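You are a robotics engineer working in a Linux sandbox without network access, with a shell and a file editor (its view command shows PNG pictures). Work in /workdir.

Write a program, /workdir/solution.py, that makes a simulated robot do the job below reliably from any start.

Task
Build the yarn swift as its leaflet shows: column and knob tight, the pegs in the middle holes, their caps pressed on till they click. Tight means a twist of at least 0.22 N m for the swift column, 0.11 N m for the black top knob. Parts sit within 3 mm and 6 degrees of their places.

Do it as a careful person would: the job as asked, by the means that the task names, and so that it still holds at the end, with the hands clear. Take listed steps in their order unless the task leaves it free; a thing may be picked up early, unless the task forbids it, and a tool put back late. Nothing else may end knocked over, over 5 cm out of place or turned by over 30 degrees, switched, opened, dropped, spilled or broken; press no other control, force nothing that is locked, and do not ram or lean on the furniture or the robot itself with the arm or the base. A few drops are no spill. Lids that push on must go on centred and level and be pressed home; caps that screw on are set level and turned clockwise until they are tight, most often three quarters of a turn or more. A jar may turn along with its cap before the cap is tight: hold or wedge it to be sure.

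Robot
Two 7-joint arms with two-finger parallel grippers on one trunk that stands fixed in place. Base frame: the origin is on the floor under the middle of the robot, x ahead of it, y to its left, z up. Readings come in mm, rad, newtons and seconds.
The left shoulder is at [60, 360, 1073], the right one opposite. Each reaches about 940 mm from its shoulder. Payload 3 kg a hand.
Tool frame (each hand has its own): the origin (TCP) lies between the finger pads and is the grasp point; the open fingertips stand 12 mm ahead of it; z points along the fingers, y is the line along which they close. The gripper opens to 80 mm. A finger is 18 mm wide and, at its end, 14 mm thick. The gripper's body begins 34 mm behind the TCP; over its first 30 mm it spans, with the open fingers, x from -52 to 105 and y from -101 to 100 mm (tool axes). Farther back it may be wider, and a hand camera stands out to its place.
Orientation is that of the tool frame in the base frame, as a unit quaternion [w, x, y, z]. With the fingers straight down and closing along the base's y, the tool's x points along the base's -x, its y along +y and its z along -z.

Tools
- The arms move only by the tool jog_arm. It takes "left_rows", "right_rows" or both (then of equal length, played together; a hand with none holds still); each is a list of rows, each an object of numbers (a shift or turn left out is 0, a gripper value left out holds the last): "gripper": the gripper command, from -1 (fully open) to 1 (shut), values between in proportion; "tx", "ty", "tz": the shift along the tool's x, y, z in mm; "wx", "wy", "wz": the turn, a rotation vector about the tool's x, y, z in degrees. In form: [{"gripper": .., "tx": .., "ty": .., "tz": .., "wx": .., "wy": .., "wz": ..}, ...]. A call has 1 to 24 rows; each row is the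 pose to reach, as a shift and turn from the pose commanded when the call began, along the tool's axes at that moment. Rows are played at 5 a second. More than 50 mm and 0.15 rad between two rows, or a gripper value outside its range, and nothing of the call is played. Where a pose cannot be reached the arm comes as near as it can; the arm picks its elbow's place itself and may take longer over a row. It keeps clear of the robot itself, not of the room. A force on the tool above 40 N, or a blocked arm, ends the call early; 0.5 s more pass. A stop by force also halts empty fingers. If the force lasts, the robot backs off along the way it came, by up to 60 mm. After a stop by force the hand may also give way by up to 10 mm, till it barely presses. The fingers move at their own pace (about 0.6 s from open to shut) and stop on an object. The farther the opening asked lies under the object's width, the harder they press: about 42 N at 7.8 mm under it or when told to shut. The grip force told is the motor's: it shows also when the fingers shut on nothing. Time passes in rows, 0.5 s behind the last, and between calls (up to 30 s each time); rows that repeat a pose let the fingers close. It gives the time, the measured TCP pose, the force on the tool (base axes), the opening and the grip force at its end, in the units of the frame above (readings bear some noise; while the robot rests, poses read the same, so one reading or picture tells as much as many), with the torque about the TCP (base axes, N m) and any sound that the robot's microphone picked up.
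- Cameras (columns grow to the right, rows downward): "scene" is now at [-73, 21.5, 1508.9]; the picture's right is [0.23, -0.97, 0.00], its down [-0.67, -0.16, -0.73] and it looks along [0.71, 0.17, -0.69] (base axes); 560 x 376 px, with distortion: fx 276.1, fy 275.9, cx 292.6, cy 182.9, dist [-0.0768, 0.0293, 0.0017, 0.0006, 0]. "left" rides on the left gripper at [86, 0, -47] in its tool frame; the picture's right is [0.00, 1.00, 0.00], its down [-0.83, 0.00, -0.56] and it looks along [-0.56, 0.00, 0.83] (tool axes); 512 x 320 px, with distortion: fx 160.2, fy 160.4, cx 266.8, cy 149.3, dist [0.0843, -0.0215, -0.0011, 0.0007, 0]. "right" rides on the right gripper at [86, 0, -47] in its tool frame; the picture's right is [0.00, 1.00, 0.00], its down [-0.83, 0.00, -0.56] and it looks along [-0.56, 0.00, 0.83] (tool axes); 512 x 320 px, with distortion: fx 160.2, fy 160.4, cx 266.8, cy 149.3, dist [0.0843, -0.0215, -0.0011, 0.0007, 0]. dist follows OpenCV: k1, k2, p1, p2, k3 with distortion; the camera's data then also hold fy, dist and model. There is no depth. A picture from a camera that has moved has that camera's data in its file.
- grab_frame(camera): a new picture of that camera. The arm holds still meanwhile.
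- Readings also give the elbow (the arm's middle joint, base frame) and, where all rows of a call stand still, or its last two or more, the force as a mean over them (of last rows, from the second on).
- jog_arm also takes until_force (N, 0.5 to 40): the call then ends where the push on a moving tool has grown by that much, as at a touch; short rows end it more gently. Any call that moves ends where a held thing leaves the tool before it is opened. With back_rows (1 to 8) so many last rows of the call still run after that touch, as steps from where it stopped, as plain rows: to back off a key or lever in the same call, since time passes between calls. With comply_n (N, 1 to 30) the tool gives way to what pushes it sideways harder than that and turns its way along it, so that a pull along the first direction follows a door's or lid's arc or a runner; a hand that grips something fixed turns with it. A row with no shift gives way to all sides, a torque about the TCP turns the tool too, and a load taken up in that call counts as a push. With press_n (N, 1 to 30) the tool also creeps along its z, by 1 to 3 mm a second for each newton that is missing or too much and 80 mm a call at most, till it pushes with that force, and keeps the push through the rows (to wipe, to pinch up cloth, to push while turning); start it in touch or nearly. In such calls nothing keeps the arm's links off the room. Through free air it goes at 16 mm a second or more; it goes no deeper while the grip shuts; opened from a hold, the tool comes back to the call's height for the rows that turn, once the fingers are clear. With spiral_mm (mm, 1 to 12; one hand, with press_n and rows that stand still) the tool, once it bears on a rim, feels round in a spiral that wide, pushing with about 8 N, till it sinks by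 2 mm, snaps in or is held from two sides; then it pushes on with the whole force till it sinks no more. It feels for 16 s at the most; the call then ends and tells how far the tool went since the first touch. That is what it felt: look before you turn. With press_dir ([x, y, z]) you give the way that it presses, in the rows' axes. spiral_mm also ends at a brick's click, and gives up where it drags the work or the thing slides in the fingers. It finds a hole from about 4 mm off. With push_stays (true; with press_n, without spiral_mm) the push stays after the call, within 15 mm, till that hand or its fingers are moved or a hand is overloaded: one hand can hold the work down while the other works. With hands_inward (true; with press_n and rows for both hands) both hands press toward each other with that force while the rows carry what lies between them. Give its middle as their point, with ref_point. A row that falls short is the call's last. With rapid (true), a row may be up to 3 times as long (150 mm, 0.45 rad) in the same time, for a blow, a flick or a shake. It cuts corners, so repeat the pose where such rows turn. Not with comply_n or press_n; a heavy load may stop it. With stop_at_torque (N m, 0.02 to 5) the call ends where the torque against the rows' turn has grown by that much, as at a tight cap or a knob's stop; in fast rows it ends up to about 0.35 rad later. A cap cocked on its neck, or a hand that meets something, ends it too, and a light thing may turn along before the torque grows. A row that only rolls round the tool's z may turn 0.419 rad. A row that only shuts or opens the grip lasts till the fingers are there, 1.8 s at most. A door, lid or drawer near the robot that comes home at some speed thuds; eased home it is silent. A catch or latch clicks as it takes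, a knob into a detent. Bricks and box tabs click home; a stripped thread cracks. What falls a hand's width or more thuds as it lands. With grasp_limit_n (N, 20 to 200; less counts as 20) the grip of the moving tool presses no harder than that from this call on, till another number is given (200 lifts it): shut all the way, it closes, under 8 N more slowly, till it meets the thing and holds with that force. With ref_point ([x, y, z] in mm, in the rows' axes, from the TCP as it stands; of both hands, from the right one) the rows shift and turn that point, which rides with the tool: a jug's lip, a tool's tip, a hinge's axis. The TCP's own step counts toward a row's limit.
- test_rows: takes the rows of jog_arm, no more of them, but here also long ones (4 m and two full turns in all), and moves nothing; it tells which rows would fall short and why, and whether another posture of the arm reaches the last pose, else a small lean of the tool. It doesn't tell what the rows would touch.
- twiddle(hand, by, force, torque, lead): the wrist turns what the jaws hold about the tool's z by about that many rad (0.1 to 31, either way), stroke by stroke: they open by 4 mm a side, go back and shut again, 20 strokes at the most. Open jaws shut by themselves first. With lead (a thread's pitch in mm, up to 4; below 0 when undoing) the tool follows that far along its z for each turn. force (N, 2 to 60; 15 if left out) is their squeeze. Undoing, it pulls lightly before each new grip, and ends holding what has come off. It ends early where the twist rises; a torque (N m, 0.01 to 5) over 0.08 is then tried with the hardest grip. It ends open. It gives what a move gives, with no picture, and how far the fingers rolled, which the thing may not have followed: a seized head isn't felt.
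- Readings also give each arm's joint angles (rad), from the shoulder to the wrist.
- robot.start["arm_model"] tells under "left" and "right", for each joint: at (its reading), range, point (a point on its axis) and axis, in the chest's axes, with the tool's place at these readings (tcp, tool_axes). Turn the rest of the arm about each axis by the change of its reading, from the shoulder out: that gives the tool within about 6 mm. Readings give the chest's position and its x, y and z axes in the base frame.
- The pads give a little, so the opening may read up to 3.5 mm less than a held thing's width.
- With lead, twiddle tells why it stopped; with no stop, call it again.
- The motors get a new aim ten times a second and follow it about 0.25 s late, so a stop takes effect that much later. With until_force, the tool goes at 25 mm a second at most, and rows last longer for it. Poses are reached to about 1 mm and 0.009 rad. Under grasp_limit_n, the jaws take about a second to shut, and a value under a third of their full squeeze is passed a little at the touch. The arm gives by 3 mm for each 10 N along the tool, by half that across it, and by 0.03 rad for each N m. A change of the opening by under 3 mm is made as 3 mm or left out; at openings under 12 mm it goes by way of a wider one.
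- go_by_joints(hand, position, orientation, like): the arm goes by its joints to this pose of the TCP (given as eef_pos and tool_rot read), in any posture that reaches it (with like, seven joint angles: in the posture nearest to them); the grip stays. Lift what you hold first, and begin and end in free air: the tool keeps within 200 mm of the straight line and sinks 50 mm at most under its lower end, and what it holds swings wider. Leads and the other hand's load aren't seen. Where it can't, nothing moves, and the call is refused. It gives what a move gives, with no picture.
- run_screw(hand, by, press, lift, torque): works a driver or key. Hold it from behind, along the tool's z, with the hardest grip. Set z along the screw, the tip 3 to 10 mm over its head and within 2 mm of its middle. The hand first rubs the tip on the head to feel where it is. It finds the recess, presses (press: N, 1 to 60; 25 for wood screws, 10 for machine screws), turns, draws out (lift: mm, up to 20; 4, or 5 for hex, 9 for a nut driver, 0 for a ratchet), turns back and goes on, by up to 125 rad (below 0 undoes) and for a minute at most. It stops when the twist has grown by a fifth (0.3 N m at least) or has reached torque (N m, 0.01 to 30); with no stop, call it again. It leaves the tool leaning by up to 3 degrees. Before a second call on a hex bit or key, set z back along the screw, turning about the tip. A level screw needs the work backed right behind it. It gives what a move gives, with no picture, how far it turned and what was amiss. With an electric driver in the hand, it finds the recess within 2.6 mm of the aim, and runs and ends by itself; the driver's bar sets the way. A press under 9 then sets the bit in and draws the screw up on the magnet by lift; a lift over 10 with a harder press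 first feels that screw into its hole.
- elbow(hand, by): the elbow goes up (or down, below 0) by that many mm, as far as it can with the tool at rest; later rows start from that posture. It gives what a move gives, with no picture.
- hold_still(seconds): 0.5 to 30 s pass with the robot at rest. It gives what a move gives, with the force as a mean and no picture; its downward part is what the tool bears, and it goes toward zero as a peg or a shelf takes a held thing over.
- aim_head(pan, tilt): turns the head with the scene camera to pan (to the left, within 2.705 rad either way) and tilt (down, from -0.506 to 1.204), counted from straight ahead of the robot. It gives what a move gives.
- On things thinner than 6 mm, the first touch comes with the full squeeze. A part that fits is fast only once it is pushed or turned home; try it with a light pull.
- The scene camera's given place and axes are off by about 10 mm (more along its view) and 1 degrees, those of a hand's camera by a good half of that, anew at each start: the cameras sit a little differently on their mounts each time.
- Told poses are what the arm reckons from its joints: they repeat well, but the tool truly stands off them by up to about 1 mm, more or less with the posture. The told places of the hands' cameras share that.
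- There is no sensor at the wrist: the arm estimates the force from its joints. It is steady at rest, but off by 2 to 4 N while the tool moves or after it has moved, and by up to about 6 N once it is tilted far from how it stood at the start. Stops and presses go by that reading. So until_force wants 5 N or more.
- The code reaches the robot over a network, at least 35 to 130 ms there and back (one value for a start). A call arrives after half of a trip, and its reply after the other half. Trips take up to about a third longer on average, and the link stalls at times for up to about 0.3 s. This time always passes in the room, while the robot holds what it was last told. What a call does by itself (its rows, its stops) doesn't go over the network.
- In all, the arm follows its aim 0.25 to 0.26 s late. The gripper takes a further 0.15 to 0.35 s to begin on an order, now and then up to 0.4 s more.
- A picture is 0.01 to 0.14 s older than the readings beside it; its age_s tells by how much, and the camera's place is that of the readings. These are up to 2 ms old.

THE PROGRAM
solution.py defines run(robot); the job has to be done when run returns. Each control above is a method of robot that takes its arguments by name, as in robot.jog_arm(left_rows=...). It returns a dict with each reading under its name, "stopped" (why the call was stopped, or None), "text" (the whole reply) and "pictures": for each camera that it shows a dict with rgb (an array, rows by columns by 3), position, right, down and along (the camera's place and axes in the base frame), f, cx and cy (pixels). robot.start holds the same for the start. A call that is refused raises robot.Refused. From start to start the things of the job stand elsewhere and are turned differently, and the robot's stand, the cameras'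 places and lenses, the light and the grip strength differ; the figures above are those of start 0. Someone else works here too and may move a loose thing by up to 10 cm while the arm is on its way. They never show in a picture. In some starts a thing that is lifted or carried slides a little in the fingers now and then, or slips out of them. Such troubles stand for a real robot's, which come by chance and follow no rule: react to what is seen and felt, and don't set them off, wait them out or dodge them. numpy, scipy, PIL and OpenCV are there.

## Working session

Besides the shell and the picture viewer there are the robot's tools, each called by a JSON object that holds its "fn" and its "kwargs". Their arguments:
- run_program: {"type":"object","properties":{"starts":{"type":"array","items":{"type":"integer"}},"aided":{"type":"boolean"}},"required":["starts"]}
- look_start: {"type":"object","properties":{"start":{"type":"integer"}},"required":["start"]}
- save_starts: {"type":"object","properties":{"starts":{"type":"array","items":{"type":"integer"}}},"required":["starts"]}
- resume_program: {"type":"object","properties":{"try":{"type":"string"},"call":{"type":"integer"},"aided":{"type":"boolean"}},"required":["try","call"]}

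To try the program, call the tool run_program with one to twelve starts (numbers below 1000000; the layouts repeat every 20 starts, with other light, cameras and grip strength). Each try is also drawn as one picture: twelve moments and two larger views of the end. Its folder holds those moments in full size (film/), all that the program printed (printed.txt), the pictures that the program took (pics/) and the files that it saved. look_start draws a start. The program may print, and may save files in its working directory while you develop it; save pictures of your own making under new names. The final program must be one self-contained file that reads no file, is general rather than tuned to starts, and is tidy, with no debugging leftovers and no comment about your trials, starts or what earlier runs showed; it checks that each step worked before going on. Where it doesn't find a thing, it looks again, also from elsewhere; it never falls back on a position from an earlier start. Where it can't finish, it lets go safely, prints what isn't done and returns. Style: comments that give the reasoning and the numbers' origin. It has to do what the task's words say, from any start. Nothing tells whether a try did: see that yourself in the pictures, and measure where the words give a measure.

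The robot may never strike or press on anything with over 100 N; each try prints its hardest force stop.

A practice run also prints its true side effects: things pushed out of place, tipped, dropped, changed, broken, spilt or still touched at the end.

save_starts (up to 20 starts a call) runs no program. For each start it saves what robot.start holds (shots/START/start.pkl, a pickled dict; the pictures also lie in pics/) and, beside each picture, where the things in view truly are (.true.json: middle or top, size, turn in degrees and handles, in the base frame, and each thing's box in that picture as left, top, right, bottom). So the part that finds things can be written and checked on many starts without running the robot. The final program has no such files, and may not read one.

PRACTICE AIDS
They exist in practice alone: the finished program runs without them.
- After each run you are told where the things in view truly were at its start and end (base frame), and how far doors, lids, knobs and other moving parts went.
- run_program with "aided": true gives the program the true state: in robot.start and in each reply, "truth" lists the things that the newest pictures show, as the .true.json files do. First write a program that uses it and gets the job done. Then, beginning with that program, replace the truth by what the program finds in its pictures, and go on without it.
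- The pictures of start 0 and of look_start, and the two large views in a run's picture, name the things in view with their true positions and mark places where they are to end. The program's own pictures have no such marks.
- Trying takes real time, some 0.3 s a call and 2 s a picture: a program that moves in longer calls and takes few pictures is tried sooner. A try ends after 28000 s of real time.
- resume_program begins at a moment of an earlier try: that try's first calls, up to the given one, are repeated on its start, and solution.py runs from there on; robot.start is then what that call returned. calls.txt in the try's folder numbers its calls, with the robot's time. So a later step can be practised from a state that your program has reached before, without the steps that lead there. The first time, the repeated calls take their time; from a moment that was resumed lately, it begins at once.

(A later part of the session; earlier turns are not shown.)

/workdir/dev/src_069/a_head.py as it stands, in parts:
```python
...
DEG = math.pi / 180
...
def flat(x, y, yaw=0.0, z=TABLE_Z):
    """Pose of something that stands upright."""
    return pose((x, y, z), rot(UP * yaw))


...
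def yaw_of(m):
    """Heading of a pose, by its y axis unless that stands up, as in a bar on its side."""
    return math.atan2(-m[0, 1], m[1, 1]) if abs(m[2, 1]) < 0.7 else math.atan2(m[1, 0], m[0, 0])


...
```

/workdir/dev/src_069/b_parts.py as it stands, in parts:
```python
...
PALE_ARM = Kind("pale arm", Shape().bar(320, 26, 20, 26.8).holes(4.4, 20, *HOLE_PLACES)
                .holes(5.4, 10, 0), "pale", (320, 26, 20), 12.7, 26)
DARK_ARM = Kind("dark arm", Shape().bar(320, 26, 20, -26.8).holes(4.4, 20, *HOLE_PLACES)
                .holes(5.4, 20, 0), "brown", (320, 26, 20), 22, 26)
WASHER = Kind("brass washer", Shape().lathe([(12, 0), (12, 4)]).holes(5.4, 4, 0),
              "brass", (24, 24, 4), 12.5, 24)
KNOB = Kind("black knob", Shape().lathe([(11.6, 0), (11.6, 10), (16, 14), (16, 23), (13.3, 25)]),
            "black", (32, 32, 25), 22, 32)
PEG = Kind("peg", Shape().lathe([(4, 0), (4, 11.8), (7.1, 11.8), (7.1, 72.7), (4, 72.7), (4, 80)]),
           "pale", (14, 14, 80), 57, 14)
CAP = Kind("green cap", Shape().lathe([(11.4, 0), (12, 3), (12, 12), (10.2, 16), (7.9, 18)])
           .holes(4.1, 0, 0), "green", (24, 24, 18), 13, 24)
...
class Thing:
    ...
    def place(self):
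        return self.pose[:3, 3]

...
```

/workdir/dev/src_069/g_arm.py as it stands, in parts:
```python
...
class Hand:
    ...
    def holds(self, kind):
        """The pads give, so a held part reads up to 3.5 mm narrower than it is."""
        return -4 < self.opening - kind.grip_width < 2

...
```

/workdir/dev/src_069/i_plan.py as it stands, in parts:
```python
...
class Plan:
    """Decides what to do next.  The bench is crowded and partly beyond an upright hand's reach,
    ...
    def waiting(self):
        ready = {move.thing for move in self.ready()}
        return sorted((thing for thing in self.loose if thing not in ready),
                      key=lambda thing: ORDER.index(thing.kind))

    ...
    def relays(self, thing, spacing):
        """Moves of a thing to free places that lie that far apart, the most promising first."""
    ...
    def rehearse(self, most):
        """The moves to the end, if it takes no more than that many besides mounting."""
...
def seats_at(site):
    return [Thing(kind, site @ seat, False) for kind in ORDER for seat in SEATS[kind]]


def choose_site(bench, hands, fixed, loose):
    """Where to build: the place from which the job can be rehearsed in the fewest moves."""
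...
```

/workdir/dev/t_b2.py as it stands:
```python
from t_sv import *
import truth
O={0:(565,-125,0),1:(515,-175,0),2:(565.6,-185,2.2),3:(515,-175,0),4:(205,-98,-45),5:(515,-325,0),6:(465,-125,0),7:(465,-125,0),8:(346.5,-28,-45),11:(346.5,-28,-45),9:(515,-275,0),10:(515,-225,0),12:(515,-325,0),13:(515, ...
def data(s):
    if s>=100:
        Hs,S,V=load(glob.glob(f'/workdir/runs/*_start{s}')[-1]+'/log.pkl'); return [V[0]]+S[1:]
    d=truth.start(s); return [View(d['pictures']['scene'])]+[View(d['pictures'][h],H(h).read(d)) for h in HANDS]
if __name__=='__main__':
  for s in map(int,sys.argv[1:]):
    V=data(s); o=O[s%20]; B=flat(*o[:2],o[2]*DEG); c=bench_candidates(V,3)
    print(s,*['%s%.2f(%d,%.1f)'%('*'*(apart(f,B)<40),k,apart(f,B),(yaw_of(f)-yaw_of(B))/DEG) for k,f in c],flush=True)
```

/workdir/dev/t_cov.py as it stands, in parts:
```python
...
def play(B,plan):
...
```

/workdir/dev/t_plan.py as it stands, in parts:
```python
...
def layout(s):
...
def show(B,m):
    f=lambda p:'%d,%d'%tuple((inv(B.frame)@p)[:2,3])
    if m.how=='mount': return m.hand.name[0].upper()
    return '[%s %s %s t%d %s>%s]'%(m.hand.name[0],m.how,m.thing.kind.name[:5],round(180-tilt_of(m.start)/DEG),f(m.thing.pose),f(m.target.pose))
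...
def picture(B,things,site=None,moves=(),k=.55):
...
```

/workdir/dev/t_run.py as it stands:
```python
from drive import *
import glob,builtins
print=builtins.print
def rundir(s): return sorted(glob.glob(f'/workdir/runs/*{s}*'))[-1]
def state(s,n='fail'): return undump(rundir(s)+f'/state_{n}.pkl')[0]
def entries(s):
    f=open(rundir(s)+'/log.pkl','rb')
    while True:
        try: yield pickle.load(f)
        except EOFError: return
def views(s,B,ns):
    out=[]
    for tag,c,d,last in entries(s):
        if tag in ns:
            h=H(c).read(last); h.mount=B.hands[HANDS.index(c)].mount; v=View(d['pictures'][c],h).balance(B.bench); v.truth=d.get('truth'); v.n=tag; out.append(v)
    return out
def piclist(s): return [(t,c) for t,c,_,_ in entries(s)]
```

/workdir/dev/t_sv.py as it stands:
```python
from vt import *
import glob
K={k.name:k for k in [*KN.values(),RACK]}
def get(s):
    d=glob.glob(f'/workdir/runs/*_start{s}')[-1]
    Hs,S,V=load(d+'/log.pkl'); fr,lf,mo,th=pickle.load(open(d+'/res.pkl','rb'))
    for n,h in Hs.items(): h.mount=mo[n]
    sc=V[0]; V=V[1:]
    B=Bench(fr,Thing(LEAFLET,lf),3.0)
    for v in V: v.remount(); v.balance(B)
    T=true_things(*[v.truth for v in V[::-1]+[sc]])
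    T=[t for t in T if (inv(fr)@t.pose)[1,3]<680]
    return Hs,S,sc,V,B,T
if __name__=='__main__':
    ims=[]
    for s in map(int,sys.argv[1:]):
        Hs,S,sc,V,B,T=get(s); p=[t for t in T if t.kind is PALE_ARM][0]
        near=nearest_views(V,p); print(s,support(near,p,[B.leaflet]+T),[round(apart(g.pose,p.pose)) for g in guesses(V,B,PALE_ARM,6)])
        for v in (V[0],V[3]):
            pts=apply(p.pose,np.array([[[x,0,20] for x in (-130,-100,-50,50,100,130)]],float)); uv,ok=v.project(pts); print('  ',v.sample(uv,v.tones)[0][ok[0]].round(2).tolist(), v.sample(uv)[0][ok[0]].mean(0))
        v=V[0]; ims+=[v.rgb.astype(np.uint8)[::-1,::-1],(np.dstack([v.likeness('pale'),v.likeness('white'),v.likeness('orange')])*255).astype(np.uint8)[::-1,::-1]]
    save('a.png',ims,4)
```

```bash
cd /workdir/dev && cat > t_1022.py <<'EOF'
from t_plan import *
from t_cov import play
B,hands,fixed,T=layout(2)
for t in T: print(t.kind.name, t.place.round(), round(yaw_of(t.pose)/DEG))
print(B.frame[:2,3], yaw_of(B.frame)/DEG)
t0=time.time(); site=choose_site(B,hands,fixed,T); print(site[:2,3],yaw_of(site)/DEG,time.time()-t0)
moves=Plan(B,hands,fixed,T,seats_at(site)).rehearse(20); print(''.join(show(B,m) for m in moves))
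im=picture(B,fixed+T,site,moves,k=.9); cv2.imwrite('/tmp/a.png',im[...,::-1])
EOF
OMP_NUM_THREADS=1 python t_1022.py; grep -n -v "jog_arm\|grab_frame" ../runs/069_start1022/calls.txt | head -40; tail -3 ../runs/069_start1022/calls.txt; cat pm.py
```

```text
studded foot [818. 260. 745.] -110
cross foot [695. 108. 745.] -97
white ring [650. 331. 745.] 20
brass washer [626. 130. 745.] 121
pale arm [729. 461. 745.] 2
dark arm [765. 410. 745.] 0
peg [627. -49. 751.] -94
peg [669. -52. 751.] -94
peg [711. -55. 751.] -94
peg [753. -58. 751.] -94
column [867.  70. 745.] -131
black knob [ 909. -101.  745.] -96
green cap [ 604. -136.  745.] -177
green cap [ 784. -106.  745.] -113
green cap [ 856. -137.  745.] 0
green cap [771.   2. 745.] 2
[ 565.6 -185. ] 2.2
[730.11 221.61] 167.2 55.75606441497803
[l carry cross t0 140,287>149,250][l carry colum t23 310,243>50,370][l carry brass t0 72,312>30,310][r carry black t47 346,70>90,30][r carry green t13 292,36>110,70][l carry green t8 212,178>190,190]LLLL[l drag dark  t0 222,586>170,550][l drag dark  t0 170,550>170,550][l carry dark  t0 170,550>190,250][l drag pale  t0 188,639>190,570]LLLLLLLRLRLL
20:20 32.4 s elbow
23:23 37.6 s elbow
40:40 98.5 s elbow
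78:78 156.5 s elbow
87:87 171.8 s elbow
100:100 198.2 s elbow
103:103 209.4 s elbow
382:382 584.9 s elbow
421:421 648.5 s elbow
459:459 709.9 s elbow
465:465 726.2 s elbow
481:481 753.7 s elbow
495:495 775.4 s elbow
521:521 822.1 s elbow
607:607 930.3 s elbow
613:613 942.5 s elbow
645:645 988.8 s elbow
656:656 1010.2 s elbow
659:659 1019.9 s elbow
662:662 1027.7 s elbow
690:690 1064.9 s elbow
697 1073.2 s jog_arm
698 1076.8 s jog_arm
699 1080.1 s jog_arm
# pm.py RUN first last [cols scale]: montage of the pictures taken between two calls
import sys,glob,os,subprocess
R='/workdir/runs/'+sys.argv[1]; a,b=int(sys.argv[2]),int(sys.argv[3])
calls=[l.split() for l in open(R+'/calls.txt')]
g=[int(c[0]) for c in calls if c[3]=='grab_frame']
P=sorted(glob.glob(R+'/pics/*.png'),key=lambda f:int(os.path.basename(f).split('_')[0]))
P=[p for p in P if not os.path.basename(p).startswith('000')]
print(len(g),len(P))
from PIL import Image,ImageDraw
cols=int(sys.argv[4]) if len(sys.argv)>4 else 3; sc=float(sys.argv[5]) if len(sys.argv)>5 else 1
S=[(c,p) for c,p in zip(g,P) if a<=c<=b]
w,h=int(512*sc),int(320*sc)
W=Image.new('RGB',(w*cols,h*((len(S)+cols-1)//cols)))
for k,(c,p) in enumerate(S):
    im=Image.open(p).convert('RGB').resize((w,h),Image.BICUBIC); ImageDraw.Draw(im).text((2,2),'#%d %ss %s'%(c,calls[c-1][1],os.path.basename(p)),fill=(255,255,0)); W.paste(im,((k%cols)*w,(k//cols)*h))
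W.save('/tmp/m.png'); print([(c,os.path.basename(p)) for c,p in S])
```

```bash
cd /workdir && cat src/h_room.py src/g_arm.py
```

```text
# ---------------------------------------------------------------------------- keeping clear

# Points on the gripper in the tool's frame: palm, its far corners, the plug on one side, and
# the camera with its bracket on the other.  The wrist and forearm are taken as balls.
BODY_POINTS = np.vstack([box_points((-21, -7, 7, 21), np.linspace(-101, 101, 17), (-34,)),
                         box_points((-24, 24), np.linspace(-101, 101, 13), (-70, -105)),
                         box_points((-30, 30), (60, 93), (-145,)),
                         box_points((-53, -38), (-16, 0, 16), (-45, -77)),
                         box_points((36, 52), (-12, 0, 12), (-55,)),
                         box_points((66, 80, 95, 110), (-15, 0, 15), (-31, -68))])
FINGER_GAP, BODY_GAP, BALL = 1.5, 5.0, 53.0    # the least that is kept; a ball's radius is 50
# The next table holds another kit.  Its nearest tall parts (x, y, radius; up to 115 high) and its
# leaflet, measured in the bench's frame:
NEXT_KIT = ((107, 727, 20), (197, 714, 20), (278, 724, 13))
NEXT_LEAFLET = pose((306, 946, 0), rot((0, 7 * DEG, 0)))
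CELL, MAP_X, MAP_Y, DEEP = 2.5, (-250.0, 600.0), (-350.0, 950.0), -80.0


@functools.lru_cache
def finger_points(opening):
    half = opening / 2
    one = np.vstack([box_points((-9, -3, 3, 9), (half, half + 7, half + 14), (12,)),
                     box_points((-10, 0, 10), (half, half + 16), (0, -8)),
                     box_points((-11, 0, 11), (half + 22,), (-16,)),
                     box_points((-11, 0, 11), (half + 27,), (-26,))])
    return np.vstack([one, one * (1, -1, 1)])


class Bench:
    """The bench with what stands fixed round it, as height maps for fingers, body and balls:
    each obstacle is widened by the gap to be kept, plus a margin."""

    def __init__(self, frame, leaflet, margin):
        self.frame, self.leaflet, self.margin = frame, leaflet, margin
        grid = plane_grid(np.eye(4), MAP_X, MAP_Y, CELL)
        x, y = grid[..., 0], grid[..., 1]
        self.maps = np.zeros((3, *x.shape), np.float32)
        for height, gap in zip(self.maps, np.add((FINGER_GAP, BODY_GAP, BALL), 2 * margin)):
            height[y > TABLE_WIDTH + 20 - gap] = 30
            height[y > TABLE_WIDTH + 85 - gap] = 70
            for post_x, post_y, radius in NEXT_KIT:
                height[np.hypot(x - post_x, y - post_y) < radius + gap] = 120
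            for sheet in (inv(frame) @ leaflet.pose, NEXT_LEAFLET):
                local = apply(inv(flat(*sheet[:2, 3], yaw_of(sheet), 0)), grid)
                beside = np.maximum(np.abs(local[..., 1]) - LEAFLET.size[1] / 2, 0)
                back = local[..., 0] + 2 + np.sqrt(np.maximum(gap ** 2 - beside ** 2, 0))
                face = np.minimum(back / math.tan(max(tilt_of(sheet) - DEG, DEG)), 310)
                np.maximum(height, face * (beside < gap), out=height)
            height[x > TABLE_DEPTH + 5 - gap] = 2000    # the wall
        # The gripper's body may hang down in front of the bench.
        self.maps[1][(x < -BODY_GAP - 2 * margin) & (self.maps[1] == 0)] = DEEP
        self.maps[2] += BALL

    def tight(self):
        return Bench(self.frame, self.leaflet, 0.0)


@functools.lru_cache(maxsize=200)
def relief(kind, pose_bytes, margin):
    """The three height maps of a part at a pose in the bench's frame, and the window of the
    bench's maps that they belong in."""
    pieces, m = [], np.frombuffer(pose_bytes).reshape(4, 4)
    for low, high, is_round in kind.shape.solids:
        corners = apply(m, box_points(*zip(low, high)))
        upright = is_round and tilt_of(m) < 0.2
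        outline = corners.mean(0, keepdims=True) if upright else corners
        pieces.append((corners[:, 2].max(), (outline[:, :2] - (MAP_X[0], MAP_Y[0])) / CELL,
                       upright * (high[0] - low[0]) / 2 + margin))
    spread, pad = np.vstack([outline for _, outline, _ in pieces]), (BALL + margin + 20) / CELL
    size = np.diff([MAP_X, MAP_Y])[:, 0] / CELL
    first = np.clip(spread.min(0) - pad, 0, size - 1).astype(int)
    last = np.clip(spread.max(0) + pad, 1, size).astype(int)
    maps = np.full((3, *(last - first)), DEEP, np.float32)
    # A ball's underside is followed in steps.
    rings = (0, 18, 30, 39, 46, 50, BALL)
    ball = [(outer, math.sqrt(BALL ** 2 - inner ** 2)) for inner, outer in zip(rings, rings[1:])]
    for height, steps in zip(maps, ([(FINGER_GAP, 0)], [(BODY_GAP, 0)], ball)):
        grown = [(top + up, outline, (radius + gap) / CELL)
                 for top, outline, radius in pieces for gap, up in steps]
        for top, outline, radius in sorted(grown, key=lambda piece: piece[0]):
            cells = ((outline - first)[:, ::-1] * 16).astype(np.int32)
            if len(cells) == 1:
                cv2.circle(height, cells[0].tolist(), int(radius * 16), top, -1, shift=4)
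            else:
                hull = cv2.convexHull(cells)
                cv2.fillConvexPoly(height, hull, top, shift=4)
                cv2.polylines(height, [hull], True, top, max(round(2 * radius), 1), shift=4)
    return maps, (slice(None), *map(slice, first, last))


class Room:
    """The bench with some things on it.  Nothing is taken to overhang, so whatever is clear at
    a pose is also clear all the way up from it."""

    def __init__(self, bench, things, berth=0.0):
        self.bench, self.things = bench, things
        self.into, self.maps = inv(bench.frame), bench.maps.copy()
        for thing in things:
            maps, window = relief(thing.kind, (self.into @ thing.pose).tobytes(),
                                  bench.margin + berth)
            np.maximum(self.maps[window], maps, out=self.maps[window])

    def headroom(self, points, layer):
        """Least height of each row of points (in the bench's frame) over what is under them."""
        height = self.maps[layer]
        i, j = ((points[..., k] * (1 / CELL) + (0.5 - low / CELL)).astype(np.int32).clip(0, n - 1)
                for k, low, n in zip((0, 1), (MAP_X[0], MAP_Y[0]), height.shape))
        return (points[..., 2] - height.take(i * height.shape[1] + j)).min(-1)

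    def riding(self, poses, points, layer):
        """The same for points that ride on each of some poses."""
        m = (self.into @ poses)[:, :3].astype(np.float32)
        spread = m.reshape(-1, 4) @ np.vstack([points.T, np.ones(len(points))]).astype(np.float32)
        return self.headroom(spread.reshape(-1, 3, len(points)).transpose(0, 2, 1), layer)

    def clear(self, hand, poses, opening, slack=4.0, above=0.0, load=None):
        """Which tool poses a hand can take with that much room left under it and under the
        points of its load."""
        arm = hand.posture(poses)
        good = arm.possible(slack)
        # The wrist's housing and the forearm's bridge stand out to the arm's left.
        back = unit(arm.elbow - arm.wrist)
        balls = [arm.wrist + a * arm.wrist_axis + b * back
                 for a, b in ((-10, 0), (30, 0), (75, 0), (60, 80), (60, 160), (0, 260))]
        balls += [poses[:, :3, 3] - z * poses[:, :3, 2] for z in (160, 210, 260)]
        good &= self.headroom(apply(self.into, np.stack(balls, 1)), 2) > above
        for points, layer, least in ((finger_points(opening), 0, above),
                                     (BODY_POINTS, 1, above + 5), (load, 1, above)):
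            if points is not None and good.any():
                good[good] = self.riding(poses[good], points, layer) > least
        return good

    def usable(self, hand, poses, opening, slack=4.0):
        """Which poses are clear and also fit to be planned."""
        good = self.clear(hand, poses, opening, slack)
        good[good] = hand.suits(poses[good])
        return good

    def best(self, hand, poses, opening, cost=0.0):
        """The usable pose among a round of turns that is farthest from blocked ones, or None."""
        good = self.usable(hand, poses, opening)
        if not good.any():
            return None
        cost = cost + cramped(good, 2) + 0.2 * np.abs(hand.posture(poses).roll)
        return poses[np.argmin(np.where(good, cost, np.inf))]

    def route(self, hand, goal, opening):
        """Corners of a way for the hand: up, across as low as is clear, and down.  The arm strays
        a little at speed, so whatever stands within 20 mm of the way is passed over.  If the
        leaflet or the arm's reach forbids a straight way, it bends toward the front of the
        bench; so it does, without the margin, to get into a tight corner."""
        start, load = hand.aim, hand.load_points()
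        levels = max(min(start[2, 3], goal[2, 3]), TABLE_Z + 50) + np.arange(0, 330, 22)
        front = -self.bench.frame[:3, 0]
        for bench, backs in ((self.bench, (0, 50, 100, 160, 240)), (self.bench.tight, (100, 50))):
            room = Room(bench, self.things, 20.0)
            for back, level in itertools.product(backs, levels):
                ends = [drawn_in(hand, raised(m, max(level - m[2, 3], 0))) for m in (start, goal)]
                bends = [shifted(m, back * front) for m in ends]
                for used in (bends, bends[:1], bends[1:]) if back else [[]]:
                    corners = [ends[0], *used, ends[1]]
                    way = [m for leg in zip(corners, corners[1:])
                           for m in hand.between(*leg, 12, 0.07)]
                    if room.clear(hand, np.array(ends[:1] + way), opening, 2.0, 18.0, load).all():
                        return corners + [goal]
        raise Trouble(f"no clear way for the {hand.name} hand")


def cramped(good, span):
    """For each pose of a round of turns, how near the blocked ones are."""
    return sum(~np.roll(good, k, -1) / abs(k) for k in range(-span, span + 1) if k)


def drawn_in(hand, m, slack=5.0):
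    """The pose, pulled toward the shoulder as far as it takes to reach it."""
    for _ in range(3):
        short = max(slack - hand.posture(m).slack, 0)
        m = shifted(m, -1.05 * short * heading(hand.bearing(m[:3, 3])))
    return m


# ---------------------------------------------------------------------------- the arms

DOWN = np.diag([-1.0, 1.0, -1.0])
# From the arm model: shoulder to elbow, elbow to wrist, wrist to the tool's axis, along that
# axis to the TCP, and the angle between the elbow-wrist line and the forearm's own axis.
UPPER_ARM, FOREARM, WRIST_OFFSET, TOOL_LENGTH, FOREARM_KINK = 326.6, 392.8, 88.0, 207.0, 0.211
ROLL_MIDDLE, ROLL_HALF_RANGE = -0.785, 2.862
ROW_TURN, ROW_ROLL = 0.14, 0.40    # just under jog_arm's limits for one row


def tool_pose(position, yaw, tilt=0.0):
    """Fingers down with the camera facing along `yaw`; a positive tilt raises the camera."""
    return pose(position, rot(UP * yaw) @ rot((0, tilt, 0)) @ DOWN)


def yaw_and_lean(m):
    """A tool's orientation as a turn about the vertical and then a lean (rotation vector)."""
    axis = cross(-UP, m[:3, 2])
    lean = unit(axis) * math.atan2(np.linalg.norm(axis), -m[2, 2])
    level = rot(-lean) @ m[:3, :3]
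    return math.atan2(-level[1, 0], -level[0, 0]), lean


@dataclass
class Posture:
    wrist: np.ndarray
    elbow: np.ndarray
    wrist_axis: np.ndarray
    slack: np.ndarray    # how far the arm is from being stretched
    bend: np.ndarray
    roll: np.ndarray     # from the middle of the last joint's range

    def possible(self, slack):
        """Whether the joints keep within their ranges, which for the bend is -0.58 to 3.12."""
        return ((self.slack > slack) & (self.slack < 480) & (self.bend > -0.52) & (self.bend < 2.8)
                & (np.abs(self.roll) < ROLL_HALF_RANGE - 0.2))


class Hand:
    """One arm: what it can reach, its readings and its elementary moves."""

    def __init__(self, robot, name):
        self.robot, self.name = robot, name
        self.side = 1 if name == "left" else -1
        self.shoulder = np.array([60.0, 360.0 * self.side, 1073.0])
        self.mount = NOMINAL_MOUNT.copy()
        self.load = None               # the part that it holds, posed in the tool's frame
        self.mishaps = []              # the tool's poses in moves that went wrong
        self.clicks = 0                # how many it has heard
        self.read(robot.start)
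        self.aim = self.pose.copy()    # the commanded pose, from which jog_arm's rows count

    def posture(self, poses):
        """Wrist and elbow places, the wrist's axis, its bend and the last joint's roll, with
        the elbow up."""
        x, z = poses[..., :3, 0], poses[..., :3, 2]
        flange = poses[..., :3, 3] - TOOL_LENGTH * z - self.shoulder
        offset = in_plane = unit(cross(z, cross(UP, unit(flange * (1, 1, 0)))))
        for _ in range(3):
            wrist = flange - WRIST_OFFSET * offset
            span, along = np.linalg.norm(wrist, axis=-1, keepdims=True), unit(wrist)
            up = unit(UP - along[..., 2:] * along)
            angle = np.arccos(np.clip((FOREARM ** 2 + span ** 2 - UPPER_ARM ** 2)
                                      / (2 * FOREARM * span), -1, 1))
            axis = np.cos(angle + FOREARM_KINK) * along - np.sin(angle + FOREARM_KINK) * up
            across = axis - dot(axis, z) * z
            sign = np.where(dot(across, in_plane) < 0, -1, 1)
            offset = unit(sign * across + 0.1 * in_plane)
        elbow = wrist - FOREARM * (np.cos(angle) * along - np.sin(angle) * up)
        bend = sign * np.arccos(np.clip(dot(axis, z), -1, 1))
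        roll = self.side * np.arctan2(dot(cross(offset, x), z), -dot(offset, x))
        return Posture(wrist + self.shoulder, elbow + self.shoulder, cross(offset, z),
                       UPPER_ARM + FOREARM - span[..., 0], bend[..., 0],
                       wrap(roll[..., 0] - ROLL_MIDDLE))

    def suits(self, poses):
        """Which poses are fit to be planned.  As a leaning hand is lifted, its last joint winds on
        and its wrist may flip over.  A pose that went wrong twice is not tried again."""
        low, high = (self.posture(raised(poses, height)).roll for height in (0, 170))
        good = (np.abs(high) < ROLL_HALF_RANGE - 0.22) & (np.abs(high - low) < math.pi / 2)
        near = [(np.linalg.norm(poses[:, :3, 3] - m[:3, 3], axis=1) < 8)
                & (np.einsum("nij,ij->n", poses[:, :3, :3], m[:3, :3]) > 2.9) for m in self.mishaps]
        return good & (sum(near) < 2)

    def bearing(self, point):
        return math.atan2(point[1] - self.shoulder[1], point[0] - self.shoulder[0])

    def between(self, start, end, step, step_turn=ROW_TURN):
        """Poses along a straight move that eases in and out.  The hand turns the way round
        that its last joint allows."""
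        (yaw, lean), (end_yaw, end_lean) = yaw_and_lean(start), yaw_and_lean(end)
        swing = wrap(self.bearing(end[:3, 3]) - self.bearing(start[:3, 3]))
        roll = wrap(end_yaw - yaw - swing)
        if abs(roll) > 0.5:    # the ends of the joint's range are farther apart than that
            expected = self.side * np.diff(self.posture(np.array([start, end])).roll)[0]
            roll = expected + wrap(roll - expected)
        shift, turn = end[:3, 3] - start[:3, 3], swing + roll
        rows = max(np.linalg.norm(shift) / step,
                   (abs(turn) + np.linalg.norm(end_lean - lean)) / step_turn)
        steps = [1.0] if rows <= 0.5 else [0.5] + [1.0] * math.ceil(rows - 1) + [0.5]
        return [pose(start[:3, 3] + f * shift,
                     rot(lean + f * (end_lean - lean)) @ rot(UP * (yaw + f * turn)) @ DOWN)
                for f in np.cumsum(steps) / sum(steps)]

    def read(self, reply):
        w, *xyz = reply[self.name + "_tool_rot"]
        self.pose = pose(reply[self.name + "_eef_pos"], Rotation.from_quat([*xyz, w]).as_matrix())
        self.opening = reply[self.name + "_opening"]
        self.force = np.array(reply[self.name + "_ft_force"], float)
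        self.twist = reply[self.name + "_wrist_torque"][2]
        self.elbow = np.array(reply[self.name + "_elbow"], float)
        self.stopped, sounds = reply["stopped"], reply["text"].partition("heard:")[2]
        self.clicks += "snap" in sounds or "click" in sounds

    def send(self, rows, **options):
        self.read(self.robot.jog_arm(**{self.name + "_rows": rows}, **options))
        if self.stopped:
            self.aim = self.pose.copy()

    def play(self, poses, width=None, **options):
        """Goes through the poses; False if the robot stopped on the way."""
        while poses:
            # 21 rows keep the turn of one call under half a revolution.
            batch, poses = poses[:21], poses[21:]
            rows = []
            for step in inv(self.aim) @ np.array(batch):
                values = [*step[:3, 3], *rotvec(step) / DEG]
                rows.append(dict(zip(("tx", "ty", "tz", "wx", "wy", "wz"), map(float, values))))
            if width is not None:
                rows[0]["gripper"] = 1 - width / 40
            self.send(rows, **options)
            if self.stopped:
                return False
            self.aim = batch[-1]
        return True

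    def error(self, goal):
        """Distance from a pose, with a degree counted as a millimetre."""
        off = inv(goal) @ self.pose
        return max(np.linalg.norm(off[:3, 3]), np.linalg.norm(rotvec(off)) / DEG)

    def move(self, *goals, step=40.0, width=None, **options):
        """A move through free air by straight legs; raises Trouble if it doesn't get there."""
        poses = []
        for start, end in zip((self.aim, *goals), goals):
            # The arm lags behind its aim; a row's rest at each corner keeps it from cutting across.
            if not np.allclose(start, end, atol=1e-3) or not poses:
                poses += poses[-1:] + self.between(start, end, step)
        for _ in range(3):
            if not self.play(poses, width, **options):
                raise Trouble(f"the {self.name} hand was stopped: {self.stopped}")
            if self.error(goals[-1]) < 2.0:
                # The arm rests within half a millimetre of its aim, either way, so leaning the
                # reckoned aim toward the readings averages both the scatter and the drift out.
                off = inv(self.aim) @ self.pose
                self.aim = self.aim @ pose(0.3 * off[:3, 3], rot(0.3 * rotvec(off)))
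                return
            self.aim = self.pose.copy()
            poses = self.between(self.aim, goals[-1], min(step, 15.0))
            poses.append(poses[-1])
        raise Trouble(f"the {self.name} hand fell short by {self.error(goals[-1]):.0f} mm")

    def glide(self, goal, step, **options):
        """A slow, straight move that may end against something."""
        return self.play(self.between(self.aim, goal, step) + [goal], **options)

    def retreat(self, height):
        """Goes up as well as it can, wherever a trouble has left it."""
        self.glide(drawn_in(self, raised(self.aim, height)), 12)
        if self.error(self.aim) > 2:
            self.aim = self.pose.copy()

    def lag(self):
        """How far the hand is held up over its aim."""
        return self.pose[2, 3] - self.aim[2, 3]

    def roll(self, angle, advance=0.0, step=ROW_ROLL):
        """Turns about the tool's axis (clockwise from above) and advances along it."""
        count = max(math.ceil(abs(angle) / step), 1)
        self.send([{"wz": angle / DEG * k / count, "tz": advance * k / count}
                   for k in range(1, count + 1)])
        if self.stopped:
            raise Trouble(f"the {self.name} hand was stopped: {self.stopped}")
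        self.aim = self.aim @ pose((0, 0, advance), rot(UP * angle))

    def roll_to(self, goal):
        """Goes to an upright pose that differs from the present one mostly by a roll."""
        rolls = self.posture(np.array([self.aim, goal])).roll
        self.roll(self.side * (rolls[0] - rolls[1]))
        self.move(goal, step=5)

    def press(self, force, depth):
        """Sinks by small steps till it pushes that hard or hears a click; False if it sinks by
        more than `depth` instead.  The arm gives 0.3 mm per N or more."""
        free, floor, clicks = self.force[2], self.pose[2, 3] - depth, self.clicks
        for _ in range(20):
            missing = force - (self.force[2] - free)
            if missing < 2 or self.clicks > clicks:
                return True
            step = np.clip(0.3 * missing, 1, 2.5)
            if self.pose[2, 3] < floor or not self.glide(raised(self.aim, -step), 6):
                break
        return False

    def mean_twist(self, angle, count):
        """Rolls on by steps and averages the torque: each move leaves its reading off anew, by
        about 0.1 N m."""
        twists = []
        for _ in range(count):
            self.roll(angle / count)
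            twists.append(self.twist)
        return float(np.mean(twists))

    def raise_elbow(self):
        """The arm lets its elbow wander; reach and clearances are reckoned with it up."""
        if math.dist(self.elbow, self.posture(self.pose).elbow) > 55:
            self.read(self.robot.elbow(hand=self.name, by=200))

    def holds(self, kind):
        """The pads give, so a held part reads up to 3.5 mm narrower than it is."""
        return -4 < self.opening - kind.grip_width < 2

    def keeps_load(self):
        """Whether the load is still there, if only by its thinnest end, which is 6 wide."""
        return self.load is not None and 3 < self.opening < self.load.kind.grip_width + 6

    def check_load(self):
        if not self.keeps_load():
            raise Trouble(f"the {self.load.kind.name} slipped out of the fingers")

    def load_points(self):
        """Points over its load's bottom and top, in the tool's frame."""
        if self.load is None:
            return None
        kind = self.load.kind
        return apply(self.load.pose, np.vstack([ground(kind, 0, z) for z in (0, kind.size[2])]))

    def grip(self, width=0.0, limit=200.0):
        self.send([{"gripper": 1 - width / 40}], grasp_limit_n=limit)

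    def look(self):
        return View(self.robot.grab_frame(camera=self.name)["pictures"][self.name], self)
```

```bash
cd /workdir && cp /tmp/a.png /tmp/a1022.png && python dev/pm.py 069_start1022 380 530 4 0.62
```

```text
187 187
[(380, '420_left.png'), (385, '425_left.png'), (387, '427_left.png'), (390, '430_left.png'), (394, '434_left.png'), (396, '436_left.png'), (404, '445_left.png'), (408, '449_left.png'), (410, '451_left.png'), (412, '453_left.png'), (415, '456_right.png'), (417, '459_right.png'), (419, '461_right.png'), (423, '465_left.png'), (425, '467_left.png'), (431, '473_left.png'), (434, '476_left.png'), (436, '479_left.png'), (439, '482_left.png'), (443, '486_left.png'), (447, '490_left.png'), (451, '494_left.png'), (453, '496_left.png'), (455, '498_left.png'), (458, '502_right.png'), (461, '505_right.png'), (463, '507_right.png'), (467, '511_left.png'), (473, '517_left.png'), (475, '519_left.png'), (477, '521_left.png'), (480, '525_right.png'), (483, '528_right.png'), (485, '530_right.png'), (489, '534_right.png'), (491, '536_right.png'), (493, '538_right.png'), (497, '542_left.png'), (499, '544_left.png'), (501, '546_left.png'), (503, '549_left.png'), (510, '556_left.png'), (513, '559_left.png'), (515, '561_left.png'), (518, '564_left.png'), (523, '569_left.png'), (527, '573_left.png'), (530, '576_left.png')]
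```

View /tmp/a.png

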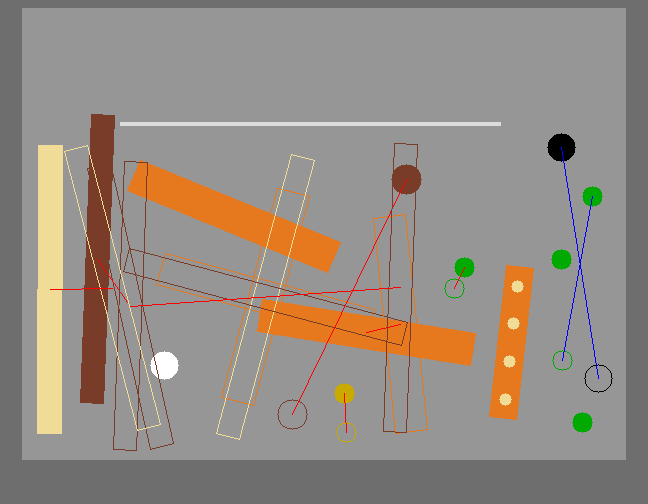

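```bash
cd /workdir/dev && cat > t_1022.py <<'EOF'
from t_plan import *
from t_cov import play
def state(jit=0,seed=0):
    rng=np.random.default_rng(seed)
    B,hands,fixed,T=layout(2)
    j=lambda x,y,a=0: flat(x+jit*rng.normal(),y+jit*rng.normal(),(a+jit*.3*rng.normal())*DEG)
    site=j(705,212,-73+0)
    seats=seats_at(site); built=seats[:4]
    for s in built: s.present=True
    loose=[t for t in T if t.kind is PEG]+[Thing(PALE_ARM,j(729,461,2)),Thing(DARK_ARM,j(779,394,15)),Thing(WASHER,j(649,70)),Thing(KNOB,j(594,29))]+[Thing(CAP,j(*p)) for p in ((604,-136),(784,-106),(657,-130),(589,89))]
    return B,Plan(B,hands,fixed+built,loose,seats[4:]),site
if __name__=='__main__':
    B,plan,site=state()
    print([t.kind.name for t in plan.waiting()])
    for t in plan.waiting():
        h,_=plan.holds(t,plan.fixed+plan.loose); print(t.kind.name,[(round(c),m.how,m.hand.name) for c,m in h])
        print('  relays',[show(B,m) for m in itertools.islice(plan.relays(t,50),6)])
    t0=time.time(); print(play(B,plan)[:2],time.time()-t0)
    im=picture(B,plan.fixed+plan.loose,site,[],k=.9); cv2.imwrite('/tmp/a.png',im[...,::-1])
EOF
OMP_NUM_THREADS=1 python t_1022.py
```

```text
['pale arm', 'brass washer']
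pale arm [(86, 'drag', 'left'), (86, 'drag', 'left'), (91, 'drag', 'left'), (91, 'drag', 'left')]
  relays ['[l drag pale  t0 188,639>170,610]']
brass washer [(0, 'carry', 'left'), (0, 'carry', 'right')]
  relays ['[l carry brass t0 93,251>90,250]', '[l carry brass t0 93,251>30,510]', '[l carry brass t0 93,251>250,510]', '[l carry brass t0 93,251>30,570]', '[r carry brass t0 93,251>30,90]', '[r carry brass t0 93,251>110,310]']
(False, ['c', 'LIFT41', 'c', 'LIFT20', 'c', 'LIFT20', 'c', 'LIFT19', 'c']) 78.989328622818
```

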